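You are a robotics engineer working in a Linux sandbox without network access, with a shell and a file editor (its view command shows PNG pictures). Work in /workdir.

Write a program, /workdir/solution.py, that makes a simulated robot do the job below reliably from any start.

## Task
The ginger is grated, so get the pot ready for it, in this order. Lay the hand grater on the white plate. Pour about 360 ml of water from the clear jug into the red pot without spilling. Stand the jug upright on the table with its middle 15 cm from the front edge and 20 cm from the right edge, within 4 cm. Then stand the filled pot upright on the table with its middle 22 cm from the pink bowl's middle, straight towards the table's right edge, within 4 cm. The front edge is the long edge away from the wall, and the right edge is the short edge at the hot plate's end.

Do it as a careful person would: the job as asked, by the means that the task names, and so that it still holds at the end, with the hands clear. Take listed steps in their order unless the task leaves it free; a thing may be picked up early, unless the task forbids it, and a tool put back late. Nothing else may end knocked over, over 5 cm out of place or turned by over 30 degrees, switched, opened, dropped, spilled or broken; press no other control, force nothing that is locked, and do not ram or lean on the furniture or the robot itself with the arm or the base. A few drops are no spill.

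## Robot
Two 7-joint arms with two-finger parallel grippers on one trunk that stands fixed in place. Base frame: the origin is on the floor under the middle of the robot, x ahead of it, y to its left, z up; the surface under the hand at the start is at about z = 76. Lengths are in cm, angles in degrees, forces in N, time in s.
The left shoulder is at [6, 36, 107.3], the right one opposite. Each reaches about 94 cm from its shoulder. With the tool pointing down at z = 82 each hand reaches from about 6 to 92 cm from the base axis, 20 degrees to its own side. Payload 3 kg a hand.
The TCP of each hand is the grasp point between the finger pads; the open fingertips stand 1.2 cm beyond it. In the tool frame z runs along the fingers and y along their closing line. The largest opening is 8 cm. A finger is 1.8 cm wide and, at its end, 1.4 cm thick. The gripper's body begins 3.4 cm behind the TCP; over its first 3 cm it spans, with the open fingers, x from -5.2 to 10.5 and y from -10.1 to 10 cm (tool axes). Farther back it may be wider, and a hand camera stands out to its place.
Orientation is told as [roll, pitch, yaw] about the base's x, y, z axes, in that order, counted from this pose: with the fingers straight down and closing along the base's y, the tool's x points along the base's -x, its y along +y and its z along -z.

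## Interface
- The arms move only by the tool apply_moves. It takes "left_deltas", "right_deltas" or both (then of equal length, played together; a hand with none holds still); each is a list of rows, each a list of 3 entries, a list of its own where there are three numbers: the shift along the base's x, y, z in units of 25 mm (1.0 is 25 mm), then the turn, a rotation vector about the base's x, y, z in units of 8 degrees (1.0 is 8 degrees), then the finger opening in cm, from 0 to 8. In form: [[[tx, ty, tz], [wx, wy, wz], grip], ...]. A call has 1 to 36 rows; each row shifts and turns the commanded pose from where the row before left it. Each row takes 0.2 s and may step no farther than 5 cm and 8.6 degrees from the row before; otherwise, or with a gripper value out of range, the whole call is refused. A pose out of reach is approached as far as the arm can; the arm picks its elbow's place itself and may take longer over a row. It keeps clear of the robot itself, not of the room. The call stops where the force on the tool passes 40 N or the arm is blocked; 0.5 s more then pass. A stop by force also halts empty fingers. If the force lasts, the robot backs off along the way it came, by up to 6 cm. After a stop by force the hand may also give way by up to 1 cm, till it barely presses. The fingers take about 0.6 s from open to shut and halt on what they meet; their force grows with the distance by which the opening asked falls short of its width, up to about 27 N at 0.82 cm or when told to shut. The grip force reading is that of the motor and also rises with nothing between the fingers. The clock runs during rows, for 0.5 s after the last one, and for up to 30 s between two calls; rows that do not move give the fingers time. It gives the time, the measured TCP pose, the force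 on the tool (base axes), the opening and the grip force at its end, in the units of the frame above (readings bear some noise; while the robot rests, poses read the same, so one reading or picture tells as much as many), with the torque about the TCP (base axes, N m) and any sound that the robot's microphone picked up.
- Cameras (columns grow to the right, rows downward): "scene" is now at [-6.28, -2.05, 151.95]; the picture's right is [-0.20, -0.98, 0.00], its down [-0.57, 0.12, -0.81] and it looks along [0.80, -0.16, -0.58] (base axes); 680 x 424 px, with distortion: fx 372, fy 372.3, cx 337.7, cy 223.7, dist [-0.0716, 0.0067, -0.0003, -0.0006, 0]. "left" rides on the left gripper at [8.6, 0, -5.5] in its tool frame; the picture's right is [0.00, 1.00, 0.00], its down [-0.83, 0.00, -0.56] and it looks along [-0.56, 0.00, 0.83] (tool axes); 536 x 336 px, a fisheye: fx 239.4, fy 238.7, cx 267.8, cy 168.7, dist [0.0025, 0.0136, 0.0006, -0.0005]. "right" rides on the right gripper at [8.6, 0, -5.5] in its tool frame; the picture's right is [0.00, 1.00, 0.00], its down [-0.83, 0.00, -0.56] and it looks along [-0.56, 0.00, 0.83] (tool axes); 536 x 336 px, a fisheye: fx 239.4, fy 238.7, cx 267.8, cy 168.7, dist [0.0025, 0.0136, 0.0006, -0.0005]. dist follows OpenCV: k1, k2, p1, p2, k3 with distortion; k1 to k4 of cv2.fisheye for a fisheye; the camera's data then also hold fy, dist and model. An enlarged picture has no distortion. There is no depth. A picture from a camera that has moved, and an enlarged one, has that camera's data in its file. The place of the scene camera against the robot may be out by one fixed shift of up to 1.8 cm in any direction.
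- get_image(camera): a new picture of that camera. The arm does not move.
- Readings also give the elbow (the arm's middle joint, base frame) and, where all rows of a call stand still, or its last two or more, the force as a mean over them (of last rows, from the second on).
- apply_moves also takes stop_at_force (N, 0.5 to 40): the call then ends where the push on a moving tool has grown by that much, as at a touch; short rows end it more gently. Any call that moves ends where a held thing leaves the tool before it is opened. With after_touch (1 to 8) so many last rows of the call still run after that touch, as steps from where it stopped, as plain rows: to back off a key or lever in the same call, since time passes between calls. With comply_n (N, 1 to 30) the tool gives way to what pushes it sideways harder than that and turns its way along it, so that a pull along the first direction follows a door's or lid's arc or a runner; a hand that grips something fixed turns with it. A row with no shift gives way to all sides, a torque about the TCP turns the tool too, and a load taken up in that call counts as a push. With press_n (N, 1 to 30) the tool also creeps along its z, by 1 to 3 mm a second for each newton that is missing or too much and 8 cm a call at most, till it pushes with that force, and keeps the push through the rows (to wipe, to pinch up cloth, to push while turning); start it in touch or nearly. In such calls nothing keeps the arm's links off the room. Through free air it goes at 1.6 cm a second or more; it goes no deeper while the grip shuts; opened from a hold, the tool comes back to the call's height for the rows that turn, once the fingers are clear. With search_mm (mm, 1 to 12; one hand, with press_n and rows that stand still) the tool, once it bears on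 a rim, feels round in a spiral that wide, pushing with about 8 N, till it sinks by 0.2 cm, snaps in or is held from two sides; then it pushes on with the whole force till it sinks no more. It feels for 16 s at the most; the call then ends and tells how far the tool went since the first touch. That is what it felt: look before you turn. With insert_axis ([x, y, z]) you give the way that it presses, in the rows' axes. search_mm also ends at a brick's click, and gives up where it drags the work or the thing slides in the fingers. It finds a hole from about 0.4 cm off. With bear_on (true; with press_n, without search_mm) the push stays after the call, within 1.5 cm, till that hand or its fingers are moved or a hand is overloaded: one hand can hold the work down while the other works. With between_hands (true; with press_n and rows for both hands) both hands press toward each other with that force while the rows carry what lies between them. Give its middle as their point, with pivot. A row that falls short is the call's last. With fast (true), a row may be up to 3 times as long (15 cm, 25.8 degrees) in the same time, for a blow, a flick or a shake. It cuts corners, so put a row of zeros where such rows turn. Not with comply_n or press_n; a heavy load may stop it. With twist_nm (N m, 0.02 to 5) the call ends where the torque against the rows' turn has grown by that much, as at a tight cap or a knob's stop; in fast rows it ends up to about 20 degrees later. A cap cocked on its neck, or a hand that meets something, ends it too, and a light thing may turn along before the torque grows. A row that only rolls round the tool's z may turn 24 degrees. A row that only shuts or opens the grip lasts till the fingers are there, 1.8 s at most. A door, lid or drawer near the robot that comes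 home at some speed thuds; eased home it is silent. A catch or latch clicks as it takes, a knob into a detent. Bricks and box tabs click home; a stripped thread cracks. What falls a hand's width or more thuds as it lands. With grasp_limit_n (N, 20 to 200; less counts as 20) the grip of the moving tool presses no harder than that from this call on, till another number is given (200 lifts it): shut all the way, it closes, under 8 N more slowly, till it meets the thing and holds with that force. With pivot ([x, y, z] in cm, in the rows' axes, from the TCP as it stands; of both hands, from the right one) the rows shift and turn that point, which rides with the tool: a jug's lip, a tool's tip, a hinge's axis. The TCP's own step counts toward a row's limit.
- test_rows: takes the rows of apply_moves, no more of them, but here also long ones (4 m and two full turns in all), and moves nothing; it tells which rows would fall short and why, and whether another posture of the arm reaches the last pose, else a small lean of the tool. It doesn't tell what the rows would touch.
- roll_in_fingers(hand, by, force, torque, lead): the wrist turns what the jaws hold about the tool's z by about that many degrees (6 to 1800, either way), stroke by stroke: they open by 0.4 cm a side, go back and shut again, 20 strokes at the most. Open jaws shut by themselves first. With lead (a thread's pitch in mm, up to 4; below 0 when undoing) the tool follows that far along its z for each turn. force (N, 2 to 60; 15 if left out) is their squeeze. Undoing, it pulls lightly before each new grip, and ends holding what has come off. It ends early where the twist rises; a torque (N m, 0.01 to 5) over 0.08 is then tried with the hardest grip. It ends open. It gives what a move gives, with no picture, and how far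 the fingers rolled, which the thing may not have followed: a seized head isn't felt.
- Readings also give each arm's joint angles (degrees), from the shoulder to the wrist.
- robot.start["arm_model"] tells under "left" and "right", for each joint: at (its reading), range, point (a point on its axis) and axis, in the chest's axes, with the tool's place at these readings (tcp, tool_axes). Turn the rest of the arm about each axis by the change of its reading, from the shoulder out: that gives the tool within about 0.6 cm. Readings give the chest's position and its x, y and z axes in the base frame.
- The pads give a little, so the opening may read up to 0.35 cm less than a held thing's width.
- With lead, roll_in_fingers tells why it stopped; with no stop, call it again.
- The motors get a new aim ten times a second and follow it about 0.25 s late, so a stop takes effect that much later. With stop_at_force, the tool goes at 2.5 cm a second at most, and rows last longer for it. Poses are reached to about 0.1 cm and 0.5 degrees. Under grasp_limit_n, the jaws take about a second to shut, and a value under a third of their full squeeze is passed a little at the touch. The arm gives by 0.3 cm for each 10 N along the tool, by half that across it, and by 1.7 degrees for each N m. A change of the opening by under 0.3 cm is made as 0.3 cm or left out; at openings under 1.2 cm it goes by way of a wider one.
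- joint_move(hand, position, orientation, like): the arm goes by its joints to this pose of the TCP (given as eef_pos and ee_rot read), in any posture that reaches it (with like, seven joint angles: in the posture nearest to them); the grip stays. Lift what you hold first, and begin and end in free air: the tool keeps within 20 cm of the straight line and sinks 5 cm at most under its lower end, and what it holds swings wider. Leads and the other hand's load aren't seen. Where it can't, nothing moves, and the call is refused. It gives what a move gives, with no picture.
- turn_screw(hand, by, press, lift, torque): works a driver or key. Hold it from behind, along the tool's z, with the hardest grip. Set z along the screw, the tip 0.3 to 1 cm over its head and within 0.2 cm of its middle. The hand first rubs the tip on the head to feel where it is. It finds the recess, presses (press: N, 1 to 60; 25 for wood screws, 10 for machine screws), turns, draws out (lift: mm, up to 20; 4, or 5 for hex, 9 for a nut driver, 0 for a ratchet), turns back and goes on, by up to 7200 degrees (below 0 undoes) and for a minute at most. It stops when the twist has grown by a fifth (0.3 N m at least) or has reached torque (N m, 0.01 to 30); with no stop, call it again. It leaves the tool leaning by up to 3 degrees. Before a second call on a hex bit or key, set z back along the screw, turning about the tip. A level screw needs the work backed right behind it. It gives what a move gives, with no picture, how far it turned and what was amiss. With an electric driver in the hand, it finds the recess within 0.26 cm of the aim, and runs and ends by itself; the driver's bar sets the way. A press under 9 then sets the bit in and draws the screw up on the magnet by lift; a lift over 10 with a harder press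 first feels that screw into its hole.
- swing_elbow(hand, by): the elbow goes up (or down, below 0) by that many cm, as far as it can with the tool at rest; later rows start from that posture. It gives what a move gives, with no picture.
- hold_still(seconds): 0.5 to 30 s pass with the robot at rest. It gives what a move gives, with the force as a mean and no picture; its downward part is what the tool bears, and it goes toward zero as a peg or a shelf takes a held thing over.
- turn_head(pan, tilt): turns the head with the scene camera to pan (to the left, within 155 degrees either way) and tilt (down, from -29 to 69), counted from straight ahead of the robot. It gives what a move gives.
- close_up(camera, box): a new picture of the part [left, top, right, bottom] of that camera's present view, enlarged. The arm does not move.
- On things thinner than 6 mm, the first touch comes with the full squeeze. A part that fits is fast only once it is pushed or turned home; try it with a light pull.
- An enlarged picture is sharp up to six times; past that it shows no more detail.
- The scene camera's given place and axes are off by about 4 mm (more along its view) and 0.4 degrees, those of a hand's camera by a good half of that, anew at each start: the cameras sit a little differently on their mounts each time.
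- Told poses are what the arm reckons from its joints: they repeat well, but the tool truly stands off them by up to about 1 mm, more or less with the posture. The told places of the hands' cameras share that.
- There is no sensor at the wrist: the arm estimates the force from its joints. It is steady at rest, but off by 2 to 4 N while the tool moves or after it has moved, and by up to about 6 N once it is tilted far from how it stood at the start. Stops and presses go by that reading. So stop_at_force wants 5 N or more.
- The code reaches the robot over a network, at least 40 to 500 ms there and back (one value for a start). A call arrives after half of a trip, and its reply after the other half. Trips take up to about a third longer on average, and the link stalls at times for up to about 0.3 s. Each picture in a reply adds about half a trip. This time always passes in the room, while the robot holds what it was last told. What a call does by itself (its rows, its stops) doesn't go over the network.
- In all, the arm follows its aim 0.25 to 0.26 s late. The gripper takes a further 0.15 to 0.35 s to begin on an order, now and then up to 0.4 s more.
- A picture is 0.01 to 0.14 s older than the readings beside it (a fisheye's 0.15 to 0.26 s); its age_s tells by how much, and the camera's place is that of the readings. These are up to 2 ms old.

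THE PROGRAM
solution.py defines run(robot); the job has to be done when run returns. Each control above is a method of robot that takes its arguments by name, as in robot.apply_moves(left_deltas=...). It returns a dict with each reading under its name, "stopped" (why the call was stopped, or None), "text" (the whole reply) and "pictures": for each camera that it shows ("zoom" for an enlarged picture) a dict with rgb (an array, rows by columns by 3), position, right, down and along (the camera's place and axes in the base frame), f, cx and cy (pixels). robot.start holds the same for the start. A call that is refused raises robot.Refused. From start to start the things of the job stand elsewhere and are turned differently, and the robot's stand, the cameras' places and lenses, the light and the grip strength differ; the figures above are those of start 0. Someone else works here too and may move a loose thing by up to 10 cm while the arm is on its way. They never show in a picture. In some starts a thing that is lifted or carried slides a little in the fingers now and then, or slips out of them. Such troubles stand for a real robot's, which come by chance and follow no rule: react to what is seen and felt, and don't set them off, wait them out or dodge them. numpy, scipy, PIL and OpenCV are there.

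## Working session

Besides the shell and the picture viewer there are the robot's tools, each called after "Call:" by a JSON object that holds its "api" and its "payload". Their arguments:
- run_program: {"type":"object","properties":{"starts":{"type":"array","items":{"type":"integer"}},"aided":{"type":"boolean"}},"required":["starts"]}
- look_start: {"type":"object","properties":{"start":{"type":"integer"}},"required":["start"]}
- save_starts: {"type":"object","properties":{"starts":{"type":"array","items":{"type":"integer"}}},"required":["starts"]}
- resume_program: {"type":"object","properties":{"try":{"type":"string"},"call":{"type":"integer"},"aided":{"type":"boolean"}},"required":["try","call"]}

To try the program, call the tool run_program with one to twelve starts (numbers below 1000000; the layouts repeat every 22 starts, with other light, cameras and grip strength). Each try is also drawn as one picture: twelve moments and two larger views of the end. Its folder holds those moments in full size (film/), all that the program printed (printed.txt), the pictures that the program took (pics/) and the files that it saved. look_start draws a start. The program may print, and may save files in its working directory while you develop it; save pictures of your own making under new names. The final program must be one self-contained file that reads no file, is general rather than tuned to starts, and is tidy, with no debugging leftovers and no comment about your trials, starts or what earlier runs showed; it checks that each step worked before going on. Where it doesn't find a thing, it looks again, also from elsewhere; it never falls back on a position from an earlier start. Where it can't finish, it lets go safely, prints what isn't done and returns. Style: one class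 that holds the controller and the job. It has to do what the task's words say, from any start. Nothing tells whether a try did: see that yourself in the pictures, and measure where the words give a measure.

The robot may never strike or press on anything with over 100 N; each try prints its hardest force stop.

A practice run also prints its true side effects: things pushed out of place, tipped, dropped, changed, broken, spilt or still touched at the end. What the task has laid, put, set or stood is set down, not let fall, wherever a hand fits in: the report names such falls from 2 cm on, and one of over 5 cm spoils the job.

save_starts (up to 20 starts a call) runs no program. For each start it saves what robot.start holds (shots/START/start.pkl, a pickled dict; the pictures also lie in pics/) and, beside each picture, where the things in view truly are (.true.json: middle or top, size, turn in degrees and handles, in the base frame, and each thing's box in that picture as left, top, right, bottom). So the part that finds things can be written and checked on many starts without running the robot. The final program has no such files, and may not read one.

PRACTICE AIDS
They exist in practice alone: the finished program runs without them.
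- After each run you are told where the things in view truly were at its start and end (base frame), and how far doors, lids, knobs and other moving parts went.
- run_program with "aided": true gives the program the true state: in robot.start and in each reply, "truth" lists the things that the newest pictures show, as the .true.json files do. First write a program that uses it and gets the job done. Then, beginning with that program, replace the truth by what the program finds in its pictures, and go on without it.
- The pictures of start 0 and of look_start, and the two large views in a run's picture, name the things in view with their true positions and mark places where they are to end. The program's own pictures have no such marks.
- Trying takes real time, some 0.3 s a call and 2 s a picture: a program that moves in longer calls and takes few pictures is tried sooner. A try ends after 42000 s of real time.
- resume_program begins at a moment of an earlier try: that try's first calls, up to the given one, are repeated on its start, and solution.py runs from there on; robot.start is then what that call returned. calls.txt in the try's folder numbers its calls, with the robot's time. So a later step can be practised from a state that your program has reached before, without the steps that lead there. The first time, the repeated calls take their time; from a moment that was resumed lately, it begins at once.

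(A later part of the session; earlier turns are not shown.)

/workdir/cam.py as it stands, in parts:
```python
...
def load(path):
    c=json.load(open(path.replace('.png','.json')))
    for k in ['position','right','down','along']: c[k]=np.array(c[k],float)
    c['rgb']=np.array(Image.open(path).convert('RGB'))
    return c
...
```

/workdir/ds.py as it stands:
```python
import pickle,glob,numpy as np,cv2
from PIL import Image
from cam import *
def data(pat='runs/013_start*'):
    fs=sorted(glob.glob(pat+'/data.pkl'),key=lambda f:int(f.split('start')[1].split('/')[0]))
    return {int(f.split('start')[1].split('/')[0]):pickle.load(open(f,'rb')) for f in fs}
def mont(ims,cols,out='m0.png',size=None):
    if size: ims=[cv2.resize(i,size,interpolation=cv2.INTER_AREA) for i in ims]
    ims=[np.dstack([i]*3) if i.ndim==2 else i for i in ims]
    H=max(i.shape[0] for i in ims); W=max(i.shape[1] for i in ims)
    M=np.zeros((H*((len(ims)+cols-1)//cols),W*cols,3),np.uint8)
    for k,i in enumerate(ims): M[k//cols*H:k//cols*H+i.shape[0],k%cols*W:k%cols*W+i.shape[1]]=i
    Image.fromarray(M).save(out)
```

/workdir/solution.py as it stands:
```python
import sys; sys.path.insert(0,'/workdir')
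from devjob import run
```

Call:
{"api": "run_program", "payload": {"starts": [0,1,2,4,5,7,10,11,12,13,16,17], "aided": true}}

```text
start 0: the program ran to its end; ended at 309 s after 163 calls; force stops 0; side effects: none; picture: runs/026_start0/film.png
truly, at the start (base frame, cm): hand grater middle [67.7, 1.7, 76.9], turned 5.0 degrees; side plate middle [66.0, 22.9, 76.9], turned -16.0 degrees; water jug middle [56.8, -12.9, 86.5], turned -83.0 degrees; red milk pot middle [85.0, -17.5, 81.3], turned -92.0 degrees; dark wooden table top [90.5, 25.0, 76.0], turned -90.0 degrees
truly, at the end (base frame, cm): hand grater middle [66.0, 23.0, 78.4], turned 3.0 degrees; side plate middle [66.0, 22.9, 76.9], turned -16.0 degrees; water jug middle [61.4, -29.2, 86.5], turned -162.0 degrees; red milk pot middle [89.0, 7.7, 81.3], turned 179.0 degrees; dark wooden table top [90.5, 25.0, 76.0], turned -90.0 degrees
truly, parts that move: left hot plate heat dial turns from 210 (shut) to 0 (open) degrees: 210 at the start, 210 to 210 on the way, 210 at the end; right hot plate heat dial turns from 210 (shut) to 0 (open) degrees: 210 at the start, 210 to 210 on the way, 210 at the end; dial turns from 0 (shut) to 355 (open) degrees: 0 at the start, 0 to 0 on the way, 0 at the end
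Done: about 336 ml poured.
  240   see pot 0.30 [ 85.7 -10.3 265.5] err [ 0.5  1.  -2.5] right  !! WRONG

start 1: the program ran to its end; ended at 338 s after 167 calls; force stops 0; side effects: none; picture: runs/026_start1/film.png
truly, at the start (base frame, cm): hand grater middle [74.6, 20.9, 76.9], turned 88.0 degrees; side plate middle [55.9, 33.5, 76.9], turned -164.0 degrees; water jug middle [56.8, 13.3, 86.5], turned 171.0 degrees; red milk pot middle [76.3, -12.3, 81.3], turned -69.0 degrees; dark wooden table top [80.5, 20.0, 76.0], turned -90.0 degrees; ginger piece middle [50.3, 50.1, 77.0], turned -90.0 degrees
truly, at the end (base frame, cm): hand grater middle [56.1, 33.1, 78.5], turned 134.0 degrees; side plate middle [55.9, 33.5, 76.9], turned -164.0 degrees; water jug middle [51.7, -34.4, 86.5], turned -161.0 degrees; red milk pot middle [76.3, -12.3, 81.3], turned -69.0 degrees; dark wooden table top [80.5, 20.0, 76.0], turned -90.0 degrees; ginger piece middle [50.3, 50.1, 77.0], turned -90.0 degrees
truly, parts that move: left hot plate heat dial turns from 210 (shut) to 0 (open) degrees: 210 at the start, 210 to 210 on the way, 210 at the end; kitchen scale tare button slides from 0 (shut) to 2 (open) mm: -0 at the start, -0 to -0 on the way, -0 at the end; right hot plate heat dial turns from 210 (shut) to 0 (open) degrees: 210 at the start, 210 to 210 on the way, 210 at the end; dial turns from 0 (shut) to 355 (open) degrees: 0 at the start, 0 to 0 on the way, 0 at the end
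Not done: standing the pot (the pot does not come to stand at its spot).
  214   see pot 0.41 [ 82.6 -10.1   2.5] err [ 8.6 -3.7 71.5] right  !! WRONG
  238   see pot 0.31 [ 82.8  -9.5 358. ] err [ 8.8 -3.  67. ] right  !! WRONG
  262   see pot 0.30 [ 82.8  -8.5 354. ] err [ 8.8 -2.  63. ] right  !! WRONG
  286   see pot 0.30 [ 82.6  -8.7 354.5] err [ 8.5 -2.2 63.5] right  !! WRONG

start 2: the program ran to its end; ended at 42 s after 21 calls; force stops 0; side effects: none; picture: runs/026_start2/film.png
truly, at the start (base frame, cm): hand grater middle [75.2, 13.8, 76.9], turned -38.0 degrees; side plate middle [30.1, 23.2, 76.9], turned 89.0 degrees; water jug middle [39.4, -6.4, 86.5], turned 98.0 degrees; red milk pot middle [56.6, -11.1, 81.3], turned -98.0 degrees; dark wooden table top [65.5, 25.0, 76.0], turned -90.0 degrees; right hot plate heat dial middle [72.8, -37.0, 80.3], turned to 210.0 degrees (shut 210.0, open 0.0); sponge middle [57.5, -41.0, 77.6]; left hot plate heat dial middle [72.8, -14.0, 80.3], turned to 210.0 degrees (shut 210.0, open 0.0); pink plastic bowl middle [67.3, 43.9, 79.0], turned -90.0 degrees; hot plate middle [87.0, -25.5, 80.2], turned -90.0 degrees
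truly, at the end (base frame, cm): hand grater middle [75.2, 13.8, 76.9], turned -38.0 degrees; side plate middle [30.1, 23.2, 76.9], turned 89.0 degrees; water jug middle [39.4, -6.4, 86.5], turned 98.0 degrees; red milk pot middle [56.6, -11.1, 81.3], turned -98.0 degrees; dark wooden table top [65.5, 25.0, 76.0], turned -90.0 degrees; ginger piece middle [35.3, 55.1, 77.0], turned -90.0 degrees; ginger root middle [45.1, 65.1, 77.1], turned -90.0 degrees
truly, parts that move: right hot plate heat dial turns from 210 (shut) to 0 (open) degrees: 210 at the start, 210 to 210 on the way, 210 at the end; left hot plate heat dial turns from 210 (shut) to 0 (open) degrees: 210 at the start, 210 to 210 on the way, 210 at the end; dial turns from 0 (shut) to 355 (open) degrees: 0 at the start, 0 to 0 on the way, 0 at the end
Not done: laying the grater on the plate, pouring the water, standing the jug, standing the pot (no arm can take the grater where it has to go).
   19   see hot plate 0.81 [74.5 -2.6  0. ] err [ 1.  -0.1  0. ] left  !! WRONG

start 4: the program ran to its end; ended at 257 s after 148 calls; force stops 0; side effects: none; picture: runs/026_start4/film.png
truly, at the start (base frame, cm): hand grater middle [83.4, 17.8, 76.9], turned 147.0 degrees; side plate middle [59.3, 21.1, 76.9], turned 91.0 degrees; water jug middle [59.9, -22.0, 86.5], turned -171.0 degrees; red milk pot middle [81.6, -8.6, 81.3], turned -98.0 degrees; dark wooden table top [90.5, 25.0, 76.0], turned -90.0 degrees
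truly, at the end (base frame, cm): hand grater middle [59.2, 21.2, 78.4], turned 145.0 degrees; side plate middle [59.3, 21.1, 76.9], turned 91.0 degrees; water jug middle [61.9, -29.2, 86.5], turned -162.0 degrees; red milk pot middle [82.5, 24.4, 81.3], turned -180.0 degrees; dark wooden table top [90.5, 25.0, 76.0], turned -90.0 degrees
truly, parts that move: left hot plate heat dial turns from 210 (shut) to 0 (open) degrees: 210 at the start, 210 to 210 on the way, 210 at the end; dial turns from 0 (shut) to 355 (open) degrees: 0 at the start, 0 to 0 on the way, 0 at the end; right hot plate heat dial turns from 210 (shut) to 0 (open) degrees: 210 at the start, 210 to 210 on the way, 210 at the end
Done: about 343 ml poured.

start 5: the program ran to its end; ended at 273 s after 137 calls; force stops 0; side effects: none; picture: runs/026_start5/film.png
truly, at the start (base frame, cm): hand grater middle [67.6, 21.7, 76.9], turned 98.0 degrees; side plate middle [46.5, 22.1, 76.9], turned 131.0 degrees; water jug middle [42.6, -3.8, 86.5], turned -177.0 degrees; red milk pot middle [65.8, -4.8, 81.3], turned 177.0 degrees; dark wooden table top [75.5, 25.0, 76.0], turned -90.0 degrees; sponge middle [67.5, -41.0, 77.6]
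truly, at the end (base frame, cm): hand grater middle [46.6, 21.8, 78.5], turned 98.0 degrees; side plate middle [46.5, 22.1, 76.9], turned 131.0 degrees; water jug middle [43.1, -5.7, 86.5], turned -161.0 degrees; red milk pot middle [65.8, -4.8, 81.3], turned 177.0 degrees; dark wooden table top [75.5, 25.0, 76.0], turned -90.0 degrees; ginger piece middle [45.3, 55.1, 77.0], turned -90.0 degrees
truly, parts that move: left hot plate heat dial turns from 210 (shut) to 0 (open) degrees: 210 at the start, 210 to 210 on the way, 210 at the end; right hot plate heat dial turns from 210 (shut) to 0 (open) degrees: 210 at the start, 210 to 210 on the way, 210 at the end; dial turns from 0 (shut) to 355 (open) degrees: 0 at the start, 0 to 0 on the way, 0 at the end
Not done: pouring the water, standing the jug, standing the pot (the pot has only about 0 ml).
   22   see hot plate 0.80 [84.6 -2.6  0. ] err [ 1.1 -0.1  0. ] left  !! WRONG
   87   see jug 0.30 [ 45.   -4.1 185.5] err [-0.1 -0.4  2.5] left LOW 
  110   see jug 0.30 [ 45.  -4. 184.] err [-0.1 -0.4  1. ] left LOW 
  132   see jug 0.30 [ 45.   -4.1 184.5] err [-0.1 -0.4  1.5] left LOW

start 7: the program ran to its end; ended at 264 s after 146 calls; force stops 0; side effects: none; picture: runs/026_start7/film.png
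truly, at the start (base frame, cm): hand grater middle [82.4, 12.1, 76.9], turned 173.0 degrees; side plate middle [60.3, 34.7, 76.9], turned 2.0 degrees; water jug middle [52.3, -12.3, 86.5], turned 176.0 degrees; red milk pot middle [76.6, -16.5, 81.3], turned -98.0 degrees; dark wooden table top [85.5, 30.0, 76.0], turned -90.0 degrees
truly, at the end (base frame, cm): hand grater middle [60.2, 34.9, 78.4], turned 173.0 degrees; side plate middle [60.3, 34.7, 76.9], turned 2.0 degrees; water jug middle [56.6, -24.4, 86.5], turned -163.0 degrees; red milk pot middle [91.3, 11.0, 81.3], turned 180.0 degrees; dark wooden table top [85.5, 30.0, 76.0], turned -90.0 degrees
truly, parts that move: left hot plate heat dial turns from 210 (shut) to 0 (open) degrees: 210 at the start, 210 to 210 on the way, 210 at the end; right hot plate heat dial turns from 210 (shut) to 0 (open) degrees: 210 at the start, 210 to 210 on the way, 210 at the end; dial turns from 0 (shut) to 355 (open) degrees: 0 at the start, 0 to 0 on the way, 0 at the end
Done: about 339 ml poured.
   24   see hot plate 0.75 [94.6  2.7  0. ] err [1.1 0.2 0. ] left  !! WRONG

start 10: the program ran to its end; ended at 272 s after 166 calls; force stops 0; side effects: none; picture: runs/026_start10/film.png
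truly, at the start (base frame, cm): hand grater middle [89.7, 16.0, 76.9], turned -75.0 degrees; side plate middle [59.2, 22.9, 76.9], turned 90.0 degrees; water jug middle [51.6, -12.3, 86.5], turned -172.0 degrees; red milk pot middle [71.6, -5.6, 81.3], turned -98.0 degrees; dark wooden table top [80.5, 20.0, 76.0], turned -90.0 degrees; left hot plate heat dial middle [87.8, -19.0, 80.3], turned to 210.0 degrees (shut 210.0, open 0.0); pink plastic bowl middle [74.8, 45.2, 79.0], turned -90.0 degrees
truly, at the end (base frame, cm): hand grater middle [59.4, 22.9, 78.4], turned -76.0 degrees; side plate middle [59.2, 22.9, 76.9], turned 90.0 degrees; water jug middle [51.1, -34.3, 86.5], turned -162.0 degrees; red milk pot middle [72.2, 24.0, 81.3], turned -180.0 degrees; dark wooden table top [80.5, 20.0, 76.0], turned -90.0 degrees; ginger piece middle [50.3, 50.1, 77.0], turned -90.0 degrees
truly, parts that move: left hot plate heat dial turns from 210 (shut) to 0 (open) degrees: 210 at the start, 210 to 210 on the way, 210 at the end; kitchen scale tare button slides from 0 (shut) to 2 (open) mm: -0 at the start, -0 to -0 on the way, -0 at the end; dial turns from 0 (shut) to 355 (open) degrees: 0 at the start, 0 to 0 on the way, 0 at the end; right hot plate heat dial turns from 210 (shut) to 0 (open) degrees: 210 at the start, 210 to 210 on the way, 210 at the end
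Not done: standing the pot (the pot does not come to stand at its spot).
   17   see hot plate 0.75 [89.6 -7.3  0. ] err [1.1 0.2 0. ] left  !! WRONG
  234   see pot 0.46 [ 78.4  24.2 160.5] err [ -0.1   0.2 -19.5] left  !! WRONG
  238   see pot 0.30 [ 68.6  29.2 115.5] err [ -9.9   5.2 -64.5] left LOW 
  243   see pot 0.46 [ 78.4  24.  160.5] err [ -0.    0.  -19.5] left  !! WRONG

start 11: the program ran to its end; ended at 365 s after 188 calls; force stops 0; side effects: none; picture: runs/026_start11/film.png
truly, at the start (base frame, cm): hand grater middle [69.9, 27.5, 76.9], turned 94.0 degrees; side plate middle [43.5, 15.8, 76.9], turned 177.0 degrees; water jug middle [41.5, -14.4, 86.5], turned 12.0 degrees; red milk pot middle [66.6, -15.8, 81.3], turned -98.0 degrees; dark wooden table top [75.5, 15.0, 76.0], turned -90.0 degrees; left hot plate heat dial middle [82.8, -24.0, 80.3], turned to 210.0 degrees (shut 210.0, open 0.0); sponge middle [67.5, -51.0, 77.6]; pink plastic bowl middle [84.8, 16.7, 79.0], turned -90.0 degrees; ginger piece middle [45.3, 45.1, 77.0], turned -90.0 degrees
truly, at the end (base frame, cm): hand grater middle [43.3, 15.7, 78.4], turned 94.0 degrees; side plate middle [43.5, 15.8, 76.9], turned 177.0 degrees; water jug middle [46.6, -39.7, 86.5], turned -164.0 degrees; red milk pot middle [66.6, -15.7, 81.3], turned -98.0 degrees; dark wooden table top [75.5, 15.0, 76.0], turned -90.0 degrees; ginger piece middle [45.3, 45.1, 77.0], turned -90.0 degrees; ginger root middle [55.1, 55.1, 77.1], turned -90.0 degrees
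truly, parts that move: left hot plate heat dial turns from 210 (shut) to 0 (open) degrees: 210 at the start, 210 to 210 on the way, 210 at the end; right hot plate heat dial turns from 210 (shut) to 0 (open) degrees: 210 at the start, 210 to 210 on the way, 210 at the end; dial turns from 0 (shut) to 355 (open) degrees: 0 at the start, 0 to 0 on the way, 0 at the end
Not done: standing the pot (the pot does not come to stand at its spot).
  245   see pot 0.28 [ 72.5 -18.6 334. ] err [ 5.  -9.1 72. ] right LOW 
  268   see pot 0.26 [ 72.4 -18.6 334.5] err [ 4.9 -9.1 72.5] right LOW 
  290   see pot 0.27 [ 72.5 -18.5 334.5] err [ 5.  -9.  72.5] right LOW 
  313   see pot 0.28 [ 72.4 -18.7 334.5] err [ 5.  -9.1 72.5] right LOW

start 12: the program ran to its end; ended at 47 s after 21 calls; force stops 0; side effects: none; picture: runs/026_start12/film.png
truly, at the start (base frame, cm): hand grater middle [91.0, 24.7, 76.9], turned 154.0 degrees; side plate middle [59.9, 18.3, 76.9], turned -72.0 degrees; water jug middle [58.6, -22.1, 86.5], turned -85.0 degrees; red milk pot middle [75.0, -4.5, 81.3], turned -2.0 degrees; dark wooden table top [90.5, 20.0, 76.0], turned -90.0 degrees
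truly, at the end (base frame, cm): hand grater middle [91.0, 24.7, 76.9], turned 154.0 degrees; side plate middle [59.9, 18.3, 76.9], turned -72.0 degrees; water jug middle [58.6, -22.1, 86.5], turned -85.0 degrees; red milk pot middle [75.0, -4.5, 81.3], turned -2.0 degrees; dark wooden table top [90.5, 20.0, 76.0], turned -90.0 degrees
truly, parts that move: left hot plate heat dial turns from 210 (shut) to 0 (open) degrees: 210 at the start, 210 to 210 on the way, 210 at the end
Not done: laying the grater on the plate, pouring the water, standing the jug, standing the pot (no arm can take the grater where it has to go).

start 13: the program ran to its end; ended at 284 s after 131 calls; force stops 0; side effects: none; picture: runs/026_start13/film.png
truly, at the start (base frame, cm): hand grater middle [74.5, 39.4, 76.9], turned 110.0 degrees; side plate middle [53.2, 34.0, 76.9], turned -49.0 degrees; water jug middle [54.4, 0.2, 86.5], turned 102.0 degrees; red milk pot middle [71.6, -5.2, 81.3], turned -98.0 degrees; dark wooden table top [80.5, 25.0, 76.0], turned -90.0 degrees; sponge middle [72.5, -41.0, 77.6]; left hot plate heat dial middle [87.8, -14.0, 80.3], turned to 210.0 degrees (shut 210.0, open 0.0); right hot plate heat dial middle [87.8, -37.0, 80.3], turned to 210.0 degrees (shut 210.0, open 0.0)
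truly, at the end (base frame, cm): hand grater middle [53.2, 34.3, 78.4], turned 108.0 degrees; side plate middle [53.2, 34.0, 76.9], turned -49.0 degrees; water jug middle [54.4, 0.2, 86.5], turned 102.0 degrees; red milk pot middle [71.6, -5.2, 81.3], turned -98.0 degrees; dark wooden table top [80.5, 25.0, 76.0], turned -90.0 degrees; ginger piece middle [50.3, 55.1, 77.0], turned -90.0 degrees
truly, parts that move: left hot plate heat dial turns from 210 (shut) to 0 (open) degrees: 210 at the start, 210 to 210 on the way, 210 at the end; right hot plate heat dial turns from 210 (shut) to 0 (open) degrees: 210 at the start, 210 to 210 on the way, 210 at the end
Not done: pouring the water, standing the jug, standing the pot (the pot has only about 0 ml).
   95   see jug 0.27 [ 54.2  -1.6 100. ] err [-0.7  0.6 -2. ] right LOW 
  121   see jug 0.25 [ 54.9  -2.2 101.5] err [-0.  -0.  -0.5] right LOW 
  147   see jug 0.26 [ 54.2  -1.6 100. ] err [-0.7  0.6 -2. ] right LOW 
  174   see jug 0.26 [ 54.1  -1.6 100. ] err [-0.8  0.6 -2. ] right LOW

start 16: the program ran to its end; ended at 273 s after 161 calls; force stops 0; side effects: none; picture: runs/026_start16/film.png
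truly, at the start (base frame, cm): hand grater middle [89.6, 20.1, 76.9], turned -31.0 degrees; side plate middle [51.9, 15.7, 76.9], turned -130.0 degrees; water jug middle [48.6, -15.3, 86.5], turned 98.0 degrees; red milk pot middle [78.8, -4.9, 81.3], turned -94.0 degrees; dark wooden table top [85.5, 25.0, 76.0], turned -90.0 degrees; sponge middle [77.5, -41.0, 77.6]
truly, at the end (base frame, cm): hand grater middle [52.5, 15.7, 78.4], turned -33.0 degrees; side plate middle [51.9, 15.7, 76.9], turned -130.0 degrees; water jug middle [56.4, -29.4, 86.5], turned -163.0 degrees; red milk pot middle [88.0, 16.8, 81.3], turned -180.0 degrees; dark wooden table top [85.5, 25.0, 76.0], turned -90.0 degrees; ginger piece middle [55.3, 55.1, 77.0], turned -90.0 degrees
truly, parts that move: left hot plate heat dial turns from 210 (shut) to 0 (open) degrees: 210 at the start, 210 to 210 on the way, 210 at the end; dial turns from 0 (shut) to 355 (open) degrees: 0 at the start, 0 to 0 on the way, 0 at the end; right hot plate heat dial turns from 210 (shut) to 0 (open) degrees: 210 at the start, 210 to 210 on the way, 210 at the end
Done: about 353 ml poured.
   18   see hot plate 0.76 [94.6 -2.7  0. ] err [ 1.1 -0.2  0. ] left  !! WRONG

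start 17: the program ran to its end; ended at 81 s after 35 calls; force stops 0; side effects: none; picture: runs/026_start17/film.png
truly, at the start (base frame, cm): hand grater middle [71.4, 7.5, 76.9], turned -146.0 degrees; side plate middle [39.1, 34.1, 76.9], turned 152.0 degrees; water jug middle [30.8, -28.5, 86.5], turned -62.0 degrees; red milk pot middle [57.7, -20.7, 81.3], turned -98.0 degrees; dark wooden table top [60.5, 20.0, 76.0], turned -90.0 degrees; left hot plate heat dial middle [67.8, -19.0, 80.3], turned to 210.0 degrees (shut 210.0, open 0.0); sponge middle [52.5, -46.0, 77.6]; right hot plate heat dial middle [67.8, -42.0, 80.3], turned to 210.0 degrees (shut 210.0, open 0.0)
truly, at the end (base frame, cm): hand grater middle [71.4, 7.5, 76.9], turned -146.0 degrees; side plate middle [39.1, 34.1, 76.9], turned 152.0 degrees; water jug middle [30.8, -28.5, 86.5], turned -62.0 degrees; red milk pot middle [57.7, -20.7, 81.3], turned -98.0 degrees; dark wooden table top [60.5, 20.0, 76.0], turned -90.0 degrees; ginger root middle [40.1, 60.1, 77.1], turned -90.0 degrees; sponge middle [52.5, -46.0, 77.6]
truly, parts that move: left hot plate heat dial turns from 210 (shut) to 0 (open) degrees: 210 at the start, 210 to 210 on the way, 210 at the end; right hot plate heat dial turns from 210 (shut) to 0 (open) degrees: 210 at the start, 210 to 210 on the way, 210 at the end
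Not done: finding the things, laying the grater on the plate, pouring the water, standing the jug, standing the pot (the jug is not to be found).
   23   see hot plate 0.84 [69.7 -7.3  0. ] err [1.2 0.2 0. ] left  !! WRONG
   26   see jug 0.20 [65.   1.7 42. ] err [ 35.4  28.1 104. ] left LOW 
   31   see jug 0.29 [ 77.1  65.1 102.5] err [ 47.5  91.5 164.5] left LOW 
   42   see jug 0.18 [65.8  5.1 47.5] err [ 36.2  31.4 109.5] left LOW
```

```bash
cd /workdir && python - <<'E'
from ds import *
def R(n): return pickle.load(open('runs/026_start%d/rec.pkl'%n,'rb'))
def at(n,t): return min(R(n),key=lambda x:abs(x['time']-t))
ims=[at(0,240),at(1,214),at(11,245),at(10,234),at(5,87),at(13,95),at(13,121),at(10,238)]
ims=[x['pic']['rgb'] for x in ims]
ims.append(np.array(Image.open(sorted(glob.glob('runs/026_start17/pics/*scene.png'))[1]).convert('RGB')))
mont([cv2.resize(i,(600,int(600*i.shape[0]/i.shape[1])) if i.shape[0]<i.shape[1] else (376,376)) for i in ims],3,'m0.png')
E
for n in 0 4 7 16; do echo "== $n"; grep -E "gauge" runs/026_start$n/log.txt | awk '{printf "%s/%s ",$4,$0}' | grep -oE "[0-9.]+\] err|tilt [0-9]+ sag -?[0-9]+ rel\([^)]*\) yaw -?[0-9]+" | tr '\n' ' ' | sed 's/\] err//g; s/tilt/t/g; s/sag/s/g; s/rel//g; s/yaw/y/g' | cut -c1-70,420-1300; echo; grep -E "setdown|after|carry" runs/026_start$n/log.txt; done; grep -h "see jug" runs/026_start*/log.txt | grep -v "LOW" | awk '{print $4}' | sort | tr '\n' ' '; echo;  grep -h "see gauge" runs/026_start*/log.txt | awk '{print $4}' | sort | uniq -c | tr '\n' ' '
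```

```text
== 0
t 4 s 2 (-0.1 0.2 -0.0) y -1 t 46 s -3 (-0.4 -0.0 0.4) y -0 t 45 s -7 8 (-0.6 -1.0 0.4) y 0 184.8 t 80 s -8 (-0.6 -1.0 0.5) y 3 235.2 t 82 s -7 (-0.6 -1.0 0.5) y 26 t 83 s -7 (-0.6 -1.0 0.5) y 126 296.8 t 84 s -7 (-0.6 -0.9 0.4) y 161 341.6 t 84 s -7 (-0.5 -0.9 0.5) y 171 t 1 s 0 (-0.1 -1.1 -0.1) y -1 

   35 carry grater left grip [-1.8  0.   1.8] [-0.41 -0.08 -0.91] to [65.8 23.1] 4 lift 3.5
   84 carry jug left grip [ 0.   4.7 19.3] [-0. -0. -1.] to [ 56.4 -10.4] -160 lift 1.7
  207 setdown [  64.1  -29.2 -160. ] unladen 9.0 now 13.0
  212   after 4.6
  236 carry pot right grip [ 3.5 -4.1  9.2] [-0. -0. -1.] to [81.2 -7. ] 170 lift 1.7
  274 carry pot left grip [8.8 0.  8.7] [-0.44  0.   -0.9 ] to [94.8  7.8] 180 lift 1.7
== 4
t 3 s 2 (-0.0 0.1 0.0) y -1 t 44 s -4 (-0.4 -0.2 0.4) y 0 t 45 s -6 (-y 6 145.6 t 82 s -7 (-0.6 -1.1 0.4) y 12 173.6 t 84 s -7 (-0.6 -1.1 0.4) y 159 225.4 t 85 s -8 (-0.6 -1.1 0.4) y 171 271.6 t 87 s -7 (-0.7 -1.1 0.4) y 170 291.2 t 88 s -7 (-0.7 -1.1 0.4) y -179 319.2 t 88 s -7 (-0.7 -1.1 0.4) y 179 t 89 s -7 (-0.7 -1.1 0.4) y 175 t 2 s 1 (0.1 -1.0 -0.2) y 0 

   34 carry grater left grip [-1.8  0.   1.6] [-0.21  0.   -0.98] to [59.3 21.2] 145 lift 3.5
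  161 setdown [  64.6  -29.3 -160. ] unladen 5.7 now 9.7
  166   after 0.9
  189 carry pot right grip [ 3.5 -4.1  9.2] [-0. -0. -1.] to [78.8 -2.3] 170 lift 1.7
  225 carry pot left grip [8.8 0.  8.7] [-0.44  0.   -0.9 ] to [88.6 24.4] 180 lift 1.7
== 7
t 1 s -1 (-0.0 -0.1 -0.0) y -1 t 42 s -6 (-0.4 -0.3 0.5) y 1 t 45 s -7.1 0.5) y 8 156.8 t 81 s -8 (-0.6 -1.1 0.5) y 21 221.2 t 83 s -8 (-0.6 -1.1 0.4) y 144 250.6 t 84 s -8 (-0.6 -1.0 0.4) y 169 282.8 t 86 s -7 (-0.7 -1.1 0.4) y 168 316.4 t 86 s -7 (-0.7 -1.1 0.4) y 176 305.2 t 87 s -7 (-0.6 -1.1 0.5) y 177 t 87 s -8 (-0.6 -1.1 0.4) y -180 338.8 t 2 s 1 (0.1 -0.9 -0.3) y 0 

   39 carry grater left grip [-1.8  0.   1.6] [-0.21  0.   -0.98] to [60.6 34.8] 172 lift 3.5
  167 setdown [  59.5  -24.4 -160. ] unladen 0.7 now 7.2
  172   after -3.6
  198 carry pot right grip [3.5 4.1 9.2] [-0. -0. -1.] to [77.7  5.6] 170 lift 1.7
  234 carry pot left grip [8.8 0.  8.7] [-0.44  0.   -0.9 ] to [97.6 11. ] 180 lift 1.7
== 16
t 1 s -0 (0.0 -0.2 -0.0) y -1 t 41 s -7 (-0.5 -0.5 0.4) y -0 t 44 s -7-8 (-0.7 -1.0 0.5) y 3 159.6 t 81 s -8 (-0.7 -1.0 0.4) y 11 232.4 t 83 s -7 (-0.7 -1.1 0.5) y 126 274.4 t 84 s -7 (-0.7 -1.0 0.4) y 153 t 85 s -7 (-0.6 -1.1 0.4) y 160 333.2 t 86 s -7 (-0.6 -1.0 0.5) y 160 324.8 t 86 s -8 (-0.7 -1.0 0.4) y 159 t 87 s -7 (-0.6 -1.1 0.5) y 163 352.8 t 1 s -0 (0.1 -1.0 -0.3) y 0 

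   31 carry grater left grip [-1.8  0.   1.8] [ 0.41  0.08 -0.91] to [52.2 15.7] -33 lift 3.5
   69 carry jug right grip [ 0.   4.7 19.3] [-0. -0. -1.] to [ 49.  -17.8] -160 lift 1.7
  194 setdown [  59.2  -29.5 -160. ] unladen 4.8 now 12.5
  198   after 3.5
  216 carry pot left grip [ 3.5 -4.1  9.2] [-0. -0. -1.] to [79.4  1.3] 170 lift 1.7
  244 carry pot left grip [8.8 0.  8.7] [-0.44  0.   -0.9 ] to [94.6 16.8] 180 lift 1.7
0.30 0.31 0.31 0.32 0.33 0.34 0.34 0.35 0.35 0.36 0.36 0.36 0.36 0.36 0.36 0.36 0.36 0.36 0.37 0.37 0.37 0.37 0.37 0.38 0.38 0.38 0.38 0.39 0.39 0.39 0.39 0.39 0.40 0.40 0.40 0.41 0.41 0.42 0.42 0.42 0.42 0.42 0.42 0.42 0.42 0.43 0.43 0.43 0.44 0.45 0.45 0.45 0.45 0.45 0.45 0.45 0.45 0.45 0.45 0.46 0.46 0.46 
      7 0.27       5 0.28       4 0.29       9 0.30       8 0.31      12 0.32      12 0.33      11 0.34       4 0.35       2 0.36       4 0.37      13 0.38      15 0.39      14 0.40       3 0.41       3 0.42       9 0.43       5 0.44       7 0.45       1 0.46       1 0.47 
```

View /workdir/m0.png

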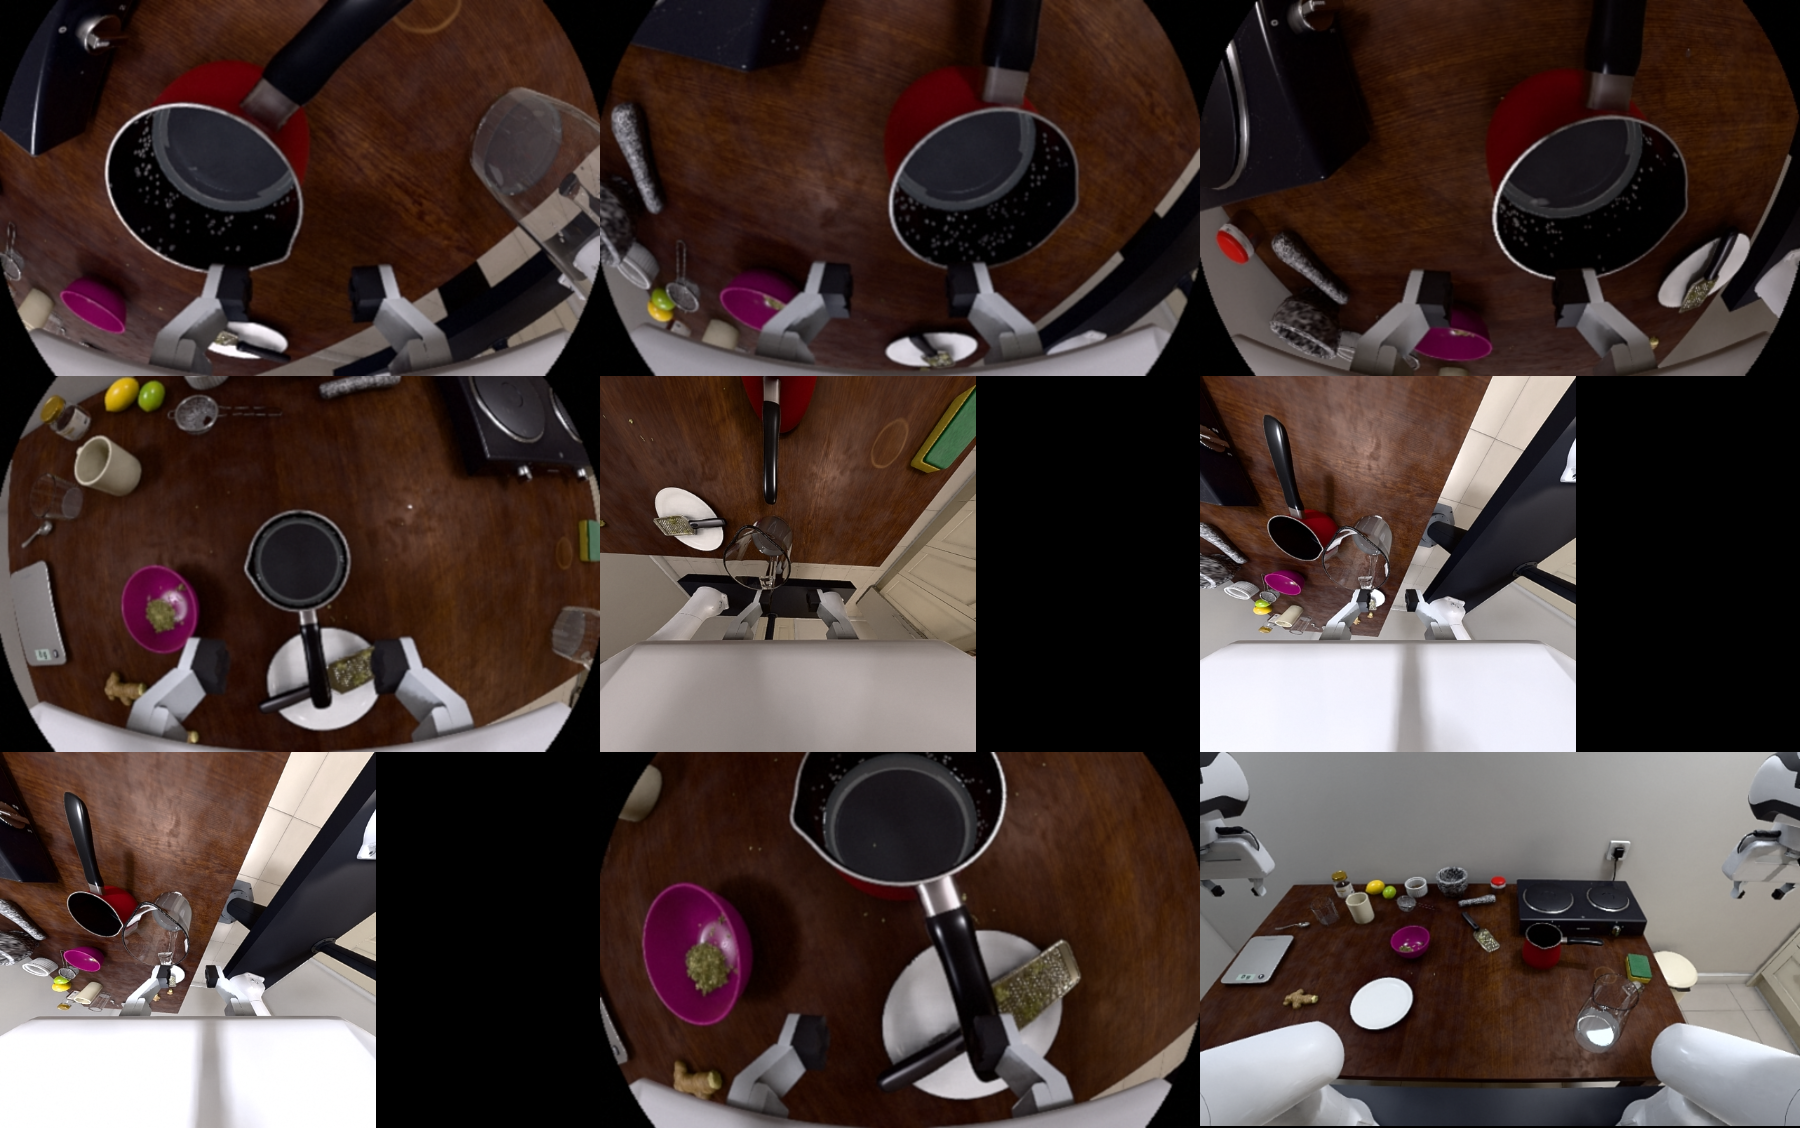

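```bash
cd /workdir && cat layouts.py | head -40; python - <<'E'
import pickle
L=pickle.load(open('/workdir/L.pkl','rb')); print(type(L), list(L.items())[:2] if isinstance(L,dict) else L[:2])
E
tail -n 30 runs/026_start5/log.txt | cut -c1-140 | head -12; sed -n 8,22p runs/026_start5/log.txt | cut -c1-140
```

```text
from cam import *
L={}
for s in range(22):
    T=truth(s)
    if s+22<40:
        for k,v in truth(s+22).items(): T.setdefault(k,v)
    c=start(s)['pictures']['scene']
    hsv=cv2.cvtColor(c['rgb'],cv2.COLOR_RGB2HSV)
    m=(hsv[...,0]>145)&(hsv[...,0]<174)&(hsv[...,1]>150)&(hsv[...,2]>40)
    n,l,st,ce=cv2.connectedComponentsWithStats(m.astype(np.uint8)); k=1+np.argmax(st[1:,4]); b=hit(c,ce[k],80.3)[0]
    if 'pink plastic bowl' in T: b=np.array(T['pink plastic bowl']['centre'])
    t=np.array(T['dark wooden table']['top'])
    j=T['water jug']; p=T['red milk pot']; g=T['hand grater']
    L[s]=dict(front=t[0]-42.5,right=t[1]-75,bowl=b[:2],plate=np.array(T['side plate']['centre'][:2]),
      jug=(np.array(j['centre'])-2.45*u(j['yaw']))[:2],jyaw=j['yaw'],pot=(np.array(p['centre'])-6.25*u(p['yaw']))[:2],pyaw=p['yaw'],gr=np.array(g['centre'][:2]),gyaw=g['yaw'])
pickle.dump(L,open('L.pkl','wb'))
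im=np.full((4*330,6*280,3),255,np.uint8); k=2.6
for s,l in L.items():
    o=np.array([280*(s%6),330*(s//6)])
    f=lambda p:tuple((o+[(58-p[1])*k*0.88,(125-p[0])*k*0.88+20]).astype(int).tolist())
    K=k*0.88
    F,Rr=l['front'],l['right']
    cv2.rectangle(im,f((F,57)),f((min(F+85,125),Rr)),(150,100,50),1)
    cv2.rectangle(im,f((F+50.5,Rr+47.5)),f((F+77.5,Rr+1.5)),(0,0,0),2)
    cv2.circle(im,f((F+34.5,Rr+9)),int(4.5*K),(0,160,0),2)
    cv2.circle(im,f(l['bowl']),int(6.4*K),(255,0,255),2); cv2.circle(im,f(l['plate']),int(9*K),(130,130,130),2)
    cv2.circle(im,f(l['jug']),int(6*K),(0,0,255),2); cv2.line(im,f(l['jug']),f(l['jug']+11.2*u(l['jyaw'])[:2]),(0,0,255),3)
    cv2.circle(im,f(l['pot']),int(6.2*K),(255,0,0),2); cv2.line(im,f(l['pot']),f(l['pot']+18.7*u(l['pyaw'])[:2]),(255,0,0),3)
    cv2.line(im,f(l['gr']),f(l['gr']+9*u(l['gyaw'])[:2]),(180,180,0),11);cv2.line(im,f(l['gr']),f(l['gr']-11*u(l['gyaw'])[:2]),(0,0,0),4)
    cv2.circle(im,f((F+15,Rr+20)),int(6*K),(150,150,255),1); cv2.circle(im,f(l['bowl']-[0,22]),int(6*K),(255,150,150),1)
    for y in (36,-36): cv2.circle(im,f((6,y)),8,(0,0,0),1)
    cv2.putText(im,str(s),f((15,5)),0,.7,(0,0,0),2)
    print(s,F,Rr,l['bowl'].round(1),'goal-pot dist',np.linalg.norm(l['bowl']-[0,22]-l['pot']).round(1),'jug-goal',np.linalg.norm(l['jug']-[F+15,Rr+20]).round(1), 'jug-pot',np.linalg.norm(l['jug']-l['pot']).round(1))
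Image.fromarray(im).save('o.png')
<class 'dict'> [(0, {'front': np.float64(48.0), 'right': np.float64(-50.0), 'bowl': array([91.7, 28.9]), 'plate': array([66. , 22.9]), 'jug': array([ 56.50142011, -10.46826193]), 'jyaw': -83.0, 'pot': array([ 85.21812185, -11.25380733]), 'pyaw': -92.0, 'gr': array([67.7,  1.7]), 'gyaw': 5.0}), (1, {'front': np.float64(38.0), 'right': np.float64(-55.0), 'bowl': array([87.4, 24.2]), 'plate': array([55.9, 33.5]), 'jug': array([59.21983643, 12.91673556]), 'jyaw': 171.0, 'pot': array([74.06020032, -6.46512233]), 'pyaw': -69.0, 'gr': array([74.6, 20.9]), 'gyaw': 88.0})]
   96   see pot 0.50 [ 72.1  -5.3 177.5] err [ 0.1 -0.2  0.5] right  
  105   see jug 0.37 [ 44.8  -3.8 183. ] err [-0.3 -0.1  0. ] left  
  105 carry jug left grip [ 0.   4.7 19.3] [-0. -0. -1.] to [44.8 -3.8] -160 lift 1.7
  110   see jug 0.30 [ 45.  -4. 184.] err [-0.1 -0.4  1. ] left LOW 
  119   see pot 0.51 [ 72.1  -5.3 177.5] err [ 0.  -0.2  0.5] right  
  128   see jug 0.36 [ 44.7  -3.8 183. ] err [-0.3 -0.1  0. ] left  
  128 carry jug left grip [ 0.   4.7 19.3] [-0. -0. -1.] to [44.7 -3.8] -160 lift 1.7
  132   see jug 0.30 [ 45.   -4.1 184.5] err [-0.1 -0.4  1.5] left LOW 
  142   see pot 0.51 [ 72.1  -5.3 176.5] err [ 0.  -0.2 -0.5] right  
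  151   see jug 0.36 [ 44.8  -3.7 183.5] err [-0.3 -0.1  0.5] left  
  151 carry jug left grip [ 0.   4.7 19.3] [-0. -0. -1.] to [44.8 -3.7] -160 lift 1.7
  155   see jug 0.30 [ 45.   -4.1 183. ] err [-0.1 -0.4  0. ] left LOW 
   41 carry grater left grip [-1.8  0.   1.4] [ 0.  0. -1.] to [46.5 22. ] 98 lift 3.5
   48   see grater 0.61 [67.6 21.8 98.5] err [-0.   0.1  0.5] left  
   52   fingers left 4.4 cmd 0.0 -> 2.5 F [-0.7, 0.9, -0.7]
   60   fingers left 2.5 cmd 4.4 -> 4.4 F [0.2, -0.4, -0.6]
   66   see plate 0.81 [46.5 22.   0. ] err [ 0.  -0.1  0. ] left  
   67   see grater 0.72 [46.5 21.8 98.5] err [-0.1 -0.   0.5] left  
   74   see pot 0.52 [ 72.1  -5.3 178.5] err [ 0.1 -0.2  1.5] right  
   82   see jug 0.36 [ 44.8  -3.8 183.5] err [-0.3 -0.1  0.5] left  
   82 carry jug left grip [ 0.   4.7 19.3] [-0. -0. -1.] to [44.8 -3.8] -160 lift 1.7
   87   see jug 0.30 [ 45.   -4.1 185.5] err [-0.1 -0.4  2.5] left LOW 
   96   see pot 0.50 [ 72.1  -5.3 177.5] err [ 0.1 -0.2  0.5] right  
  105   see jug 0.37 [ 44.8  -3.8 183. ] err [-0.3 -0.1  0. ] left  
  105 carry jug left grip [ 0.   4.7 19.3] [-0. -0. -1.] to [44.8 -3.8] -160 lift 1.7
  110   see jug 0.30 [ 45.  -4. 184.] err [-0.1 -0.4  1. ] left LOW 
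  119   see pot 0.51 [ 72.1  -5.3 177.5] err [ 0.  -0.2  0.5] right  
```

```bash
cd /workdir && ls -l --time-style=+%H:%M runs/02[3456]*/calls.txt runs/02[3456]*/solution.py | awk '{print $6,$7}' | tr '\n' ' '; echo; for n in 4 16; do grep gauge runs/026_start$n/log.txt | grep -oE "w[0-9.]+ tilt [0-9]+ sag -?[0-9]+ rel\([^)]*\)" | tr '\n' '|' | sed 's/tilt //g; s/sag //g; s/rel//g'; echo; done; ls runs/026_start4/film; nproc; python - <<'E'
from ds import *
fs=sorted(glob.glob('runs/026_start4/film/*'))
mont([np.array(Image.open(f).convert('RGB')) for f in fs[5:9]],2,'m0.png')
E
```

```text
00:00 runs/023_start4/calls.txt 15:16 runs/023_start4/solution.py 00:00 runs/024_start4/calls.txt 17:35 runs/024_start4/solution.py 00:00 runs/025_start4/calls.txt 20:46 runs/025_start4/solution.py 00:00 runs/026_start0/calls.txt 23:18 runs/026_start0/solution.py 00:00 runs/026_start1/calls.txt 23:18 runs/026_start1/solution.py 00:00 runs/026_start10/calls.txt 23:18 runs/026_start10/solution.py 00:00 runs/026_start11/calls.txt 23:18 runs/026_start11/solution.py 00:00 runs/026_start12/calls.txt 23:18 runs/026_start12/solution.py 00:00 runs/026_start13/calls.txt 23:18 runs/026_start13/solution.py 00:00 runs/026_start16/calls.txt 23:18 runs/026_start16/solution.py 00:00 runs/026_start17/calls.txt 23:18 runs/026_start17/solution.py 00:00 runs/026_start2/calls.txt 23:18 runs/026_start2/solution.py 00:00 runs/026_start4/calls.txt 23:18 runs/026_start4/solution.py 00:00 runs/026_start5/calls.txt 23:18 runs/026_start5/solution.py 00:00 runs/026_start7/calls.txt 23:18 runs/026_start7/solution.py 
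w5.87 3 2 (-0.0 0.1 0.0)|w5.87 44 -4 (-0.4 -0.2 0.4)|w5.85 45 -6 (-0.4 -0.4 0.3)|w5.87 48 -7 (-0.5 -0.3 0.4)|w5.87 51 -7 (-0.5 -0.6 0.4)|w5.87 55 -7 (-0.5 -1.1 0.4)|w5.89 58 -7 (-0.6 -1.0 0.4)|w5.89 61 -7 (-0.6 -1.0 0.3)|w5.89 64 -8 (-0.6 -1.1 0.4)|w5.89 67 -8 (-0.6 -1.1 0.3)|w5.89 70 -8 (-0.7 -1.1 0.4)|w5.89 73 -7 (-0.6 -1.1 0.4)|w5.89 76 -7 (-0.6 -1.1 0.3)|w5.89 79 -7 (-0.7 -1.1 0.4)|w5.89 82 -7 (-0.6 -1.1 0.4)|w5.89 84 -7 (-0.6 -1.1 0.4)|w5.89 85 -8 (-0.6 -1.1 0.4)|w5.89 87 -7 (-0.7 -1.1 0.4)|w5.89 88 -7 (-0.7 -1.1 0.4)|w5.90 88 -7 (-0.7 -1.1 0.4)|w5.90 89 -7 (-0.7 -1.1 0.4)|w5.90 2 1 (0.1 -1.0 -0.2)|
w5.76 1 -0 (0.0 -0.2 -0.0)|w5.80 41 -7 (-0.5 -0.5 0.4)|w5.80 44 -7 (-0.5 -0.6 0.4)|w5.80 48 -7 (-0.6 -0.9 0.4)|w5.80 51 -7 (-0.6 -0.9 0.4)|w5.80 54 -8 (-0.6 -1.0 0.4)|w5.80 58 -7 (-0.6 -0.9 0.5)|w5.80 61 -7 (-0.6 -1.0 0.4)|w5.80 64 -8 (-0.6 -1.1 0.4)|w5.80 67 -8 (-0.6 -1.0 0.5)|w5.80 70 -8 (-0.6 -1.0 0.5)|w5.80 73 -7 (-0.6 -1.0 0.5)|w5.80 76 -8 (-0.6 -1.1 0.4)|w5.82 78 -8 (-0.7 -1.0 0.5)|w5.82 81 -8 (-0.7 -1.0 0.4)|w5.82 83 -7 (-0.7 -1.1 0.5)|w5.82 84 -7 (-0.7 -1.0 0.4)|w5.82 85 -7 (-0.6 -1.1 0.4)|w5.82 86 -7 (-0.6 -1.0 0.5)|w5.82 86 -8 (-0.7 -1.0 0.4)|w5.82 87 -7 (-0.6 -1.1 0.5)|w5.88 1 -0 (0.1 -1.0 -0.3)|
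00_0s.png
01_21s.png
02_41s.png
03_52s.png
04_78s.png
05_97s.png
06_118s.png
07_139s.png
08_170s.png
09_192s.png
10_229s.png
11_257s.png
2
```

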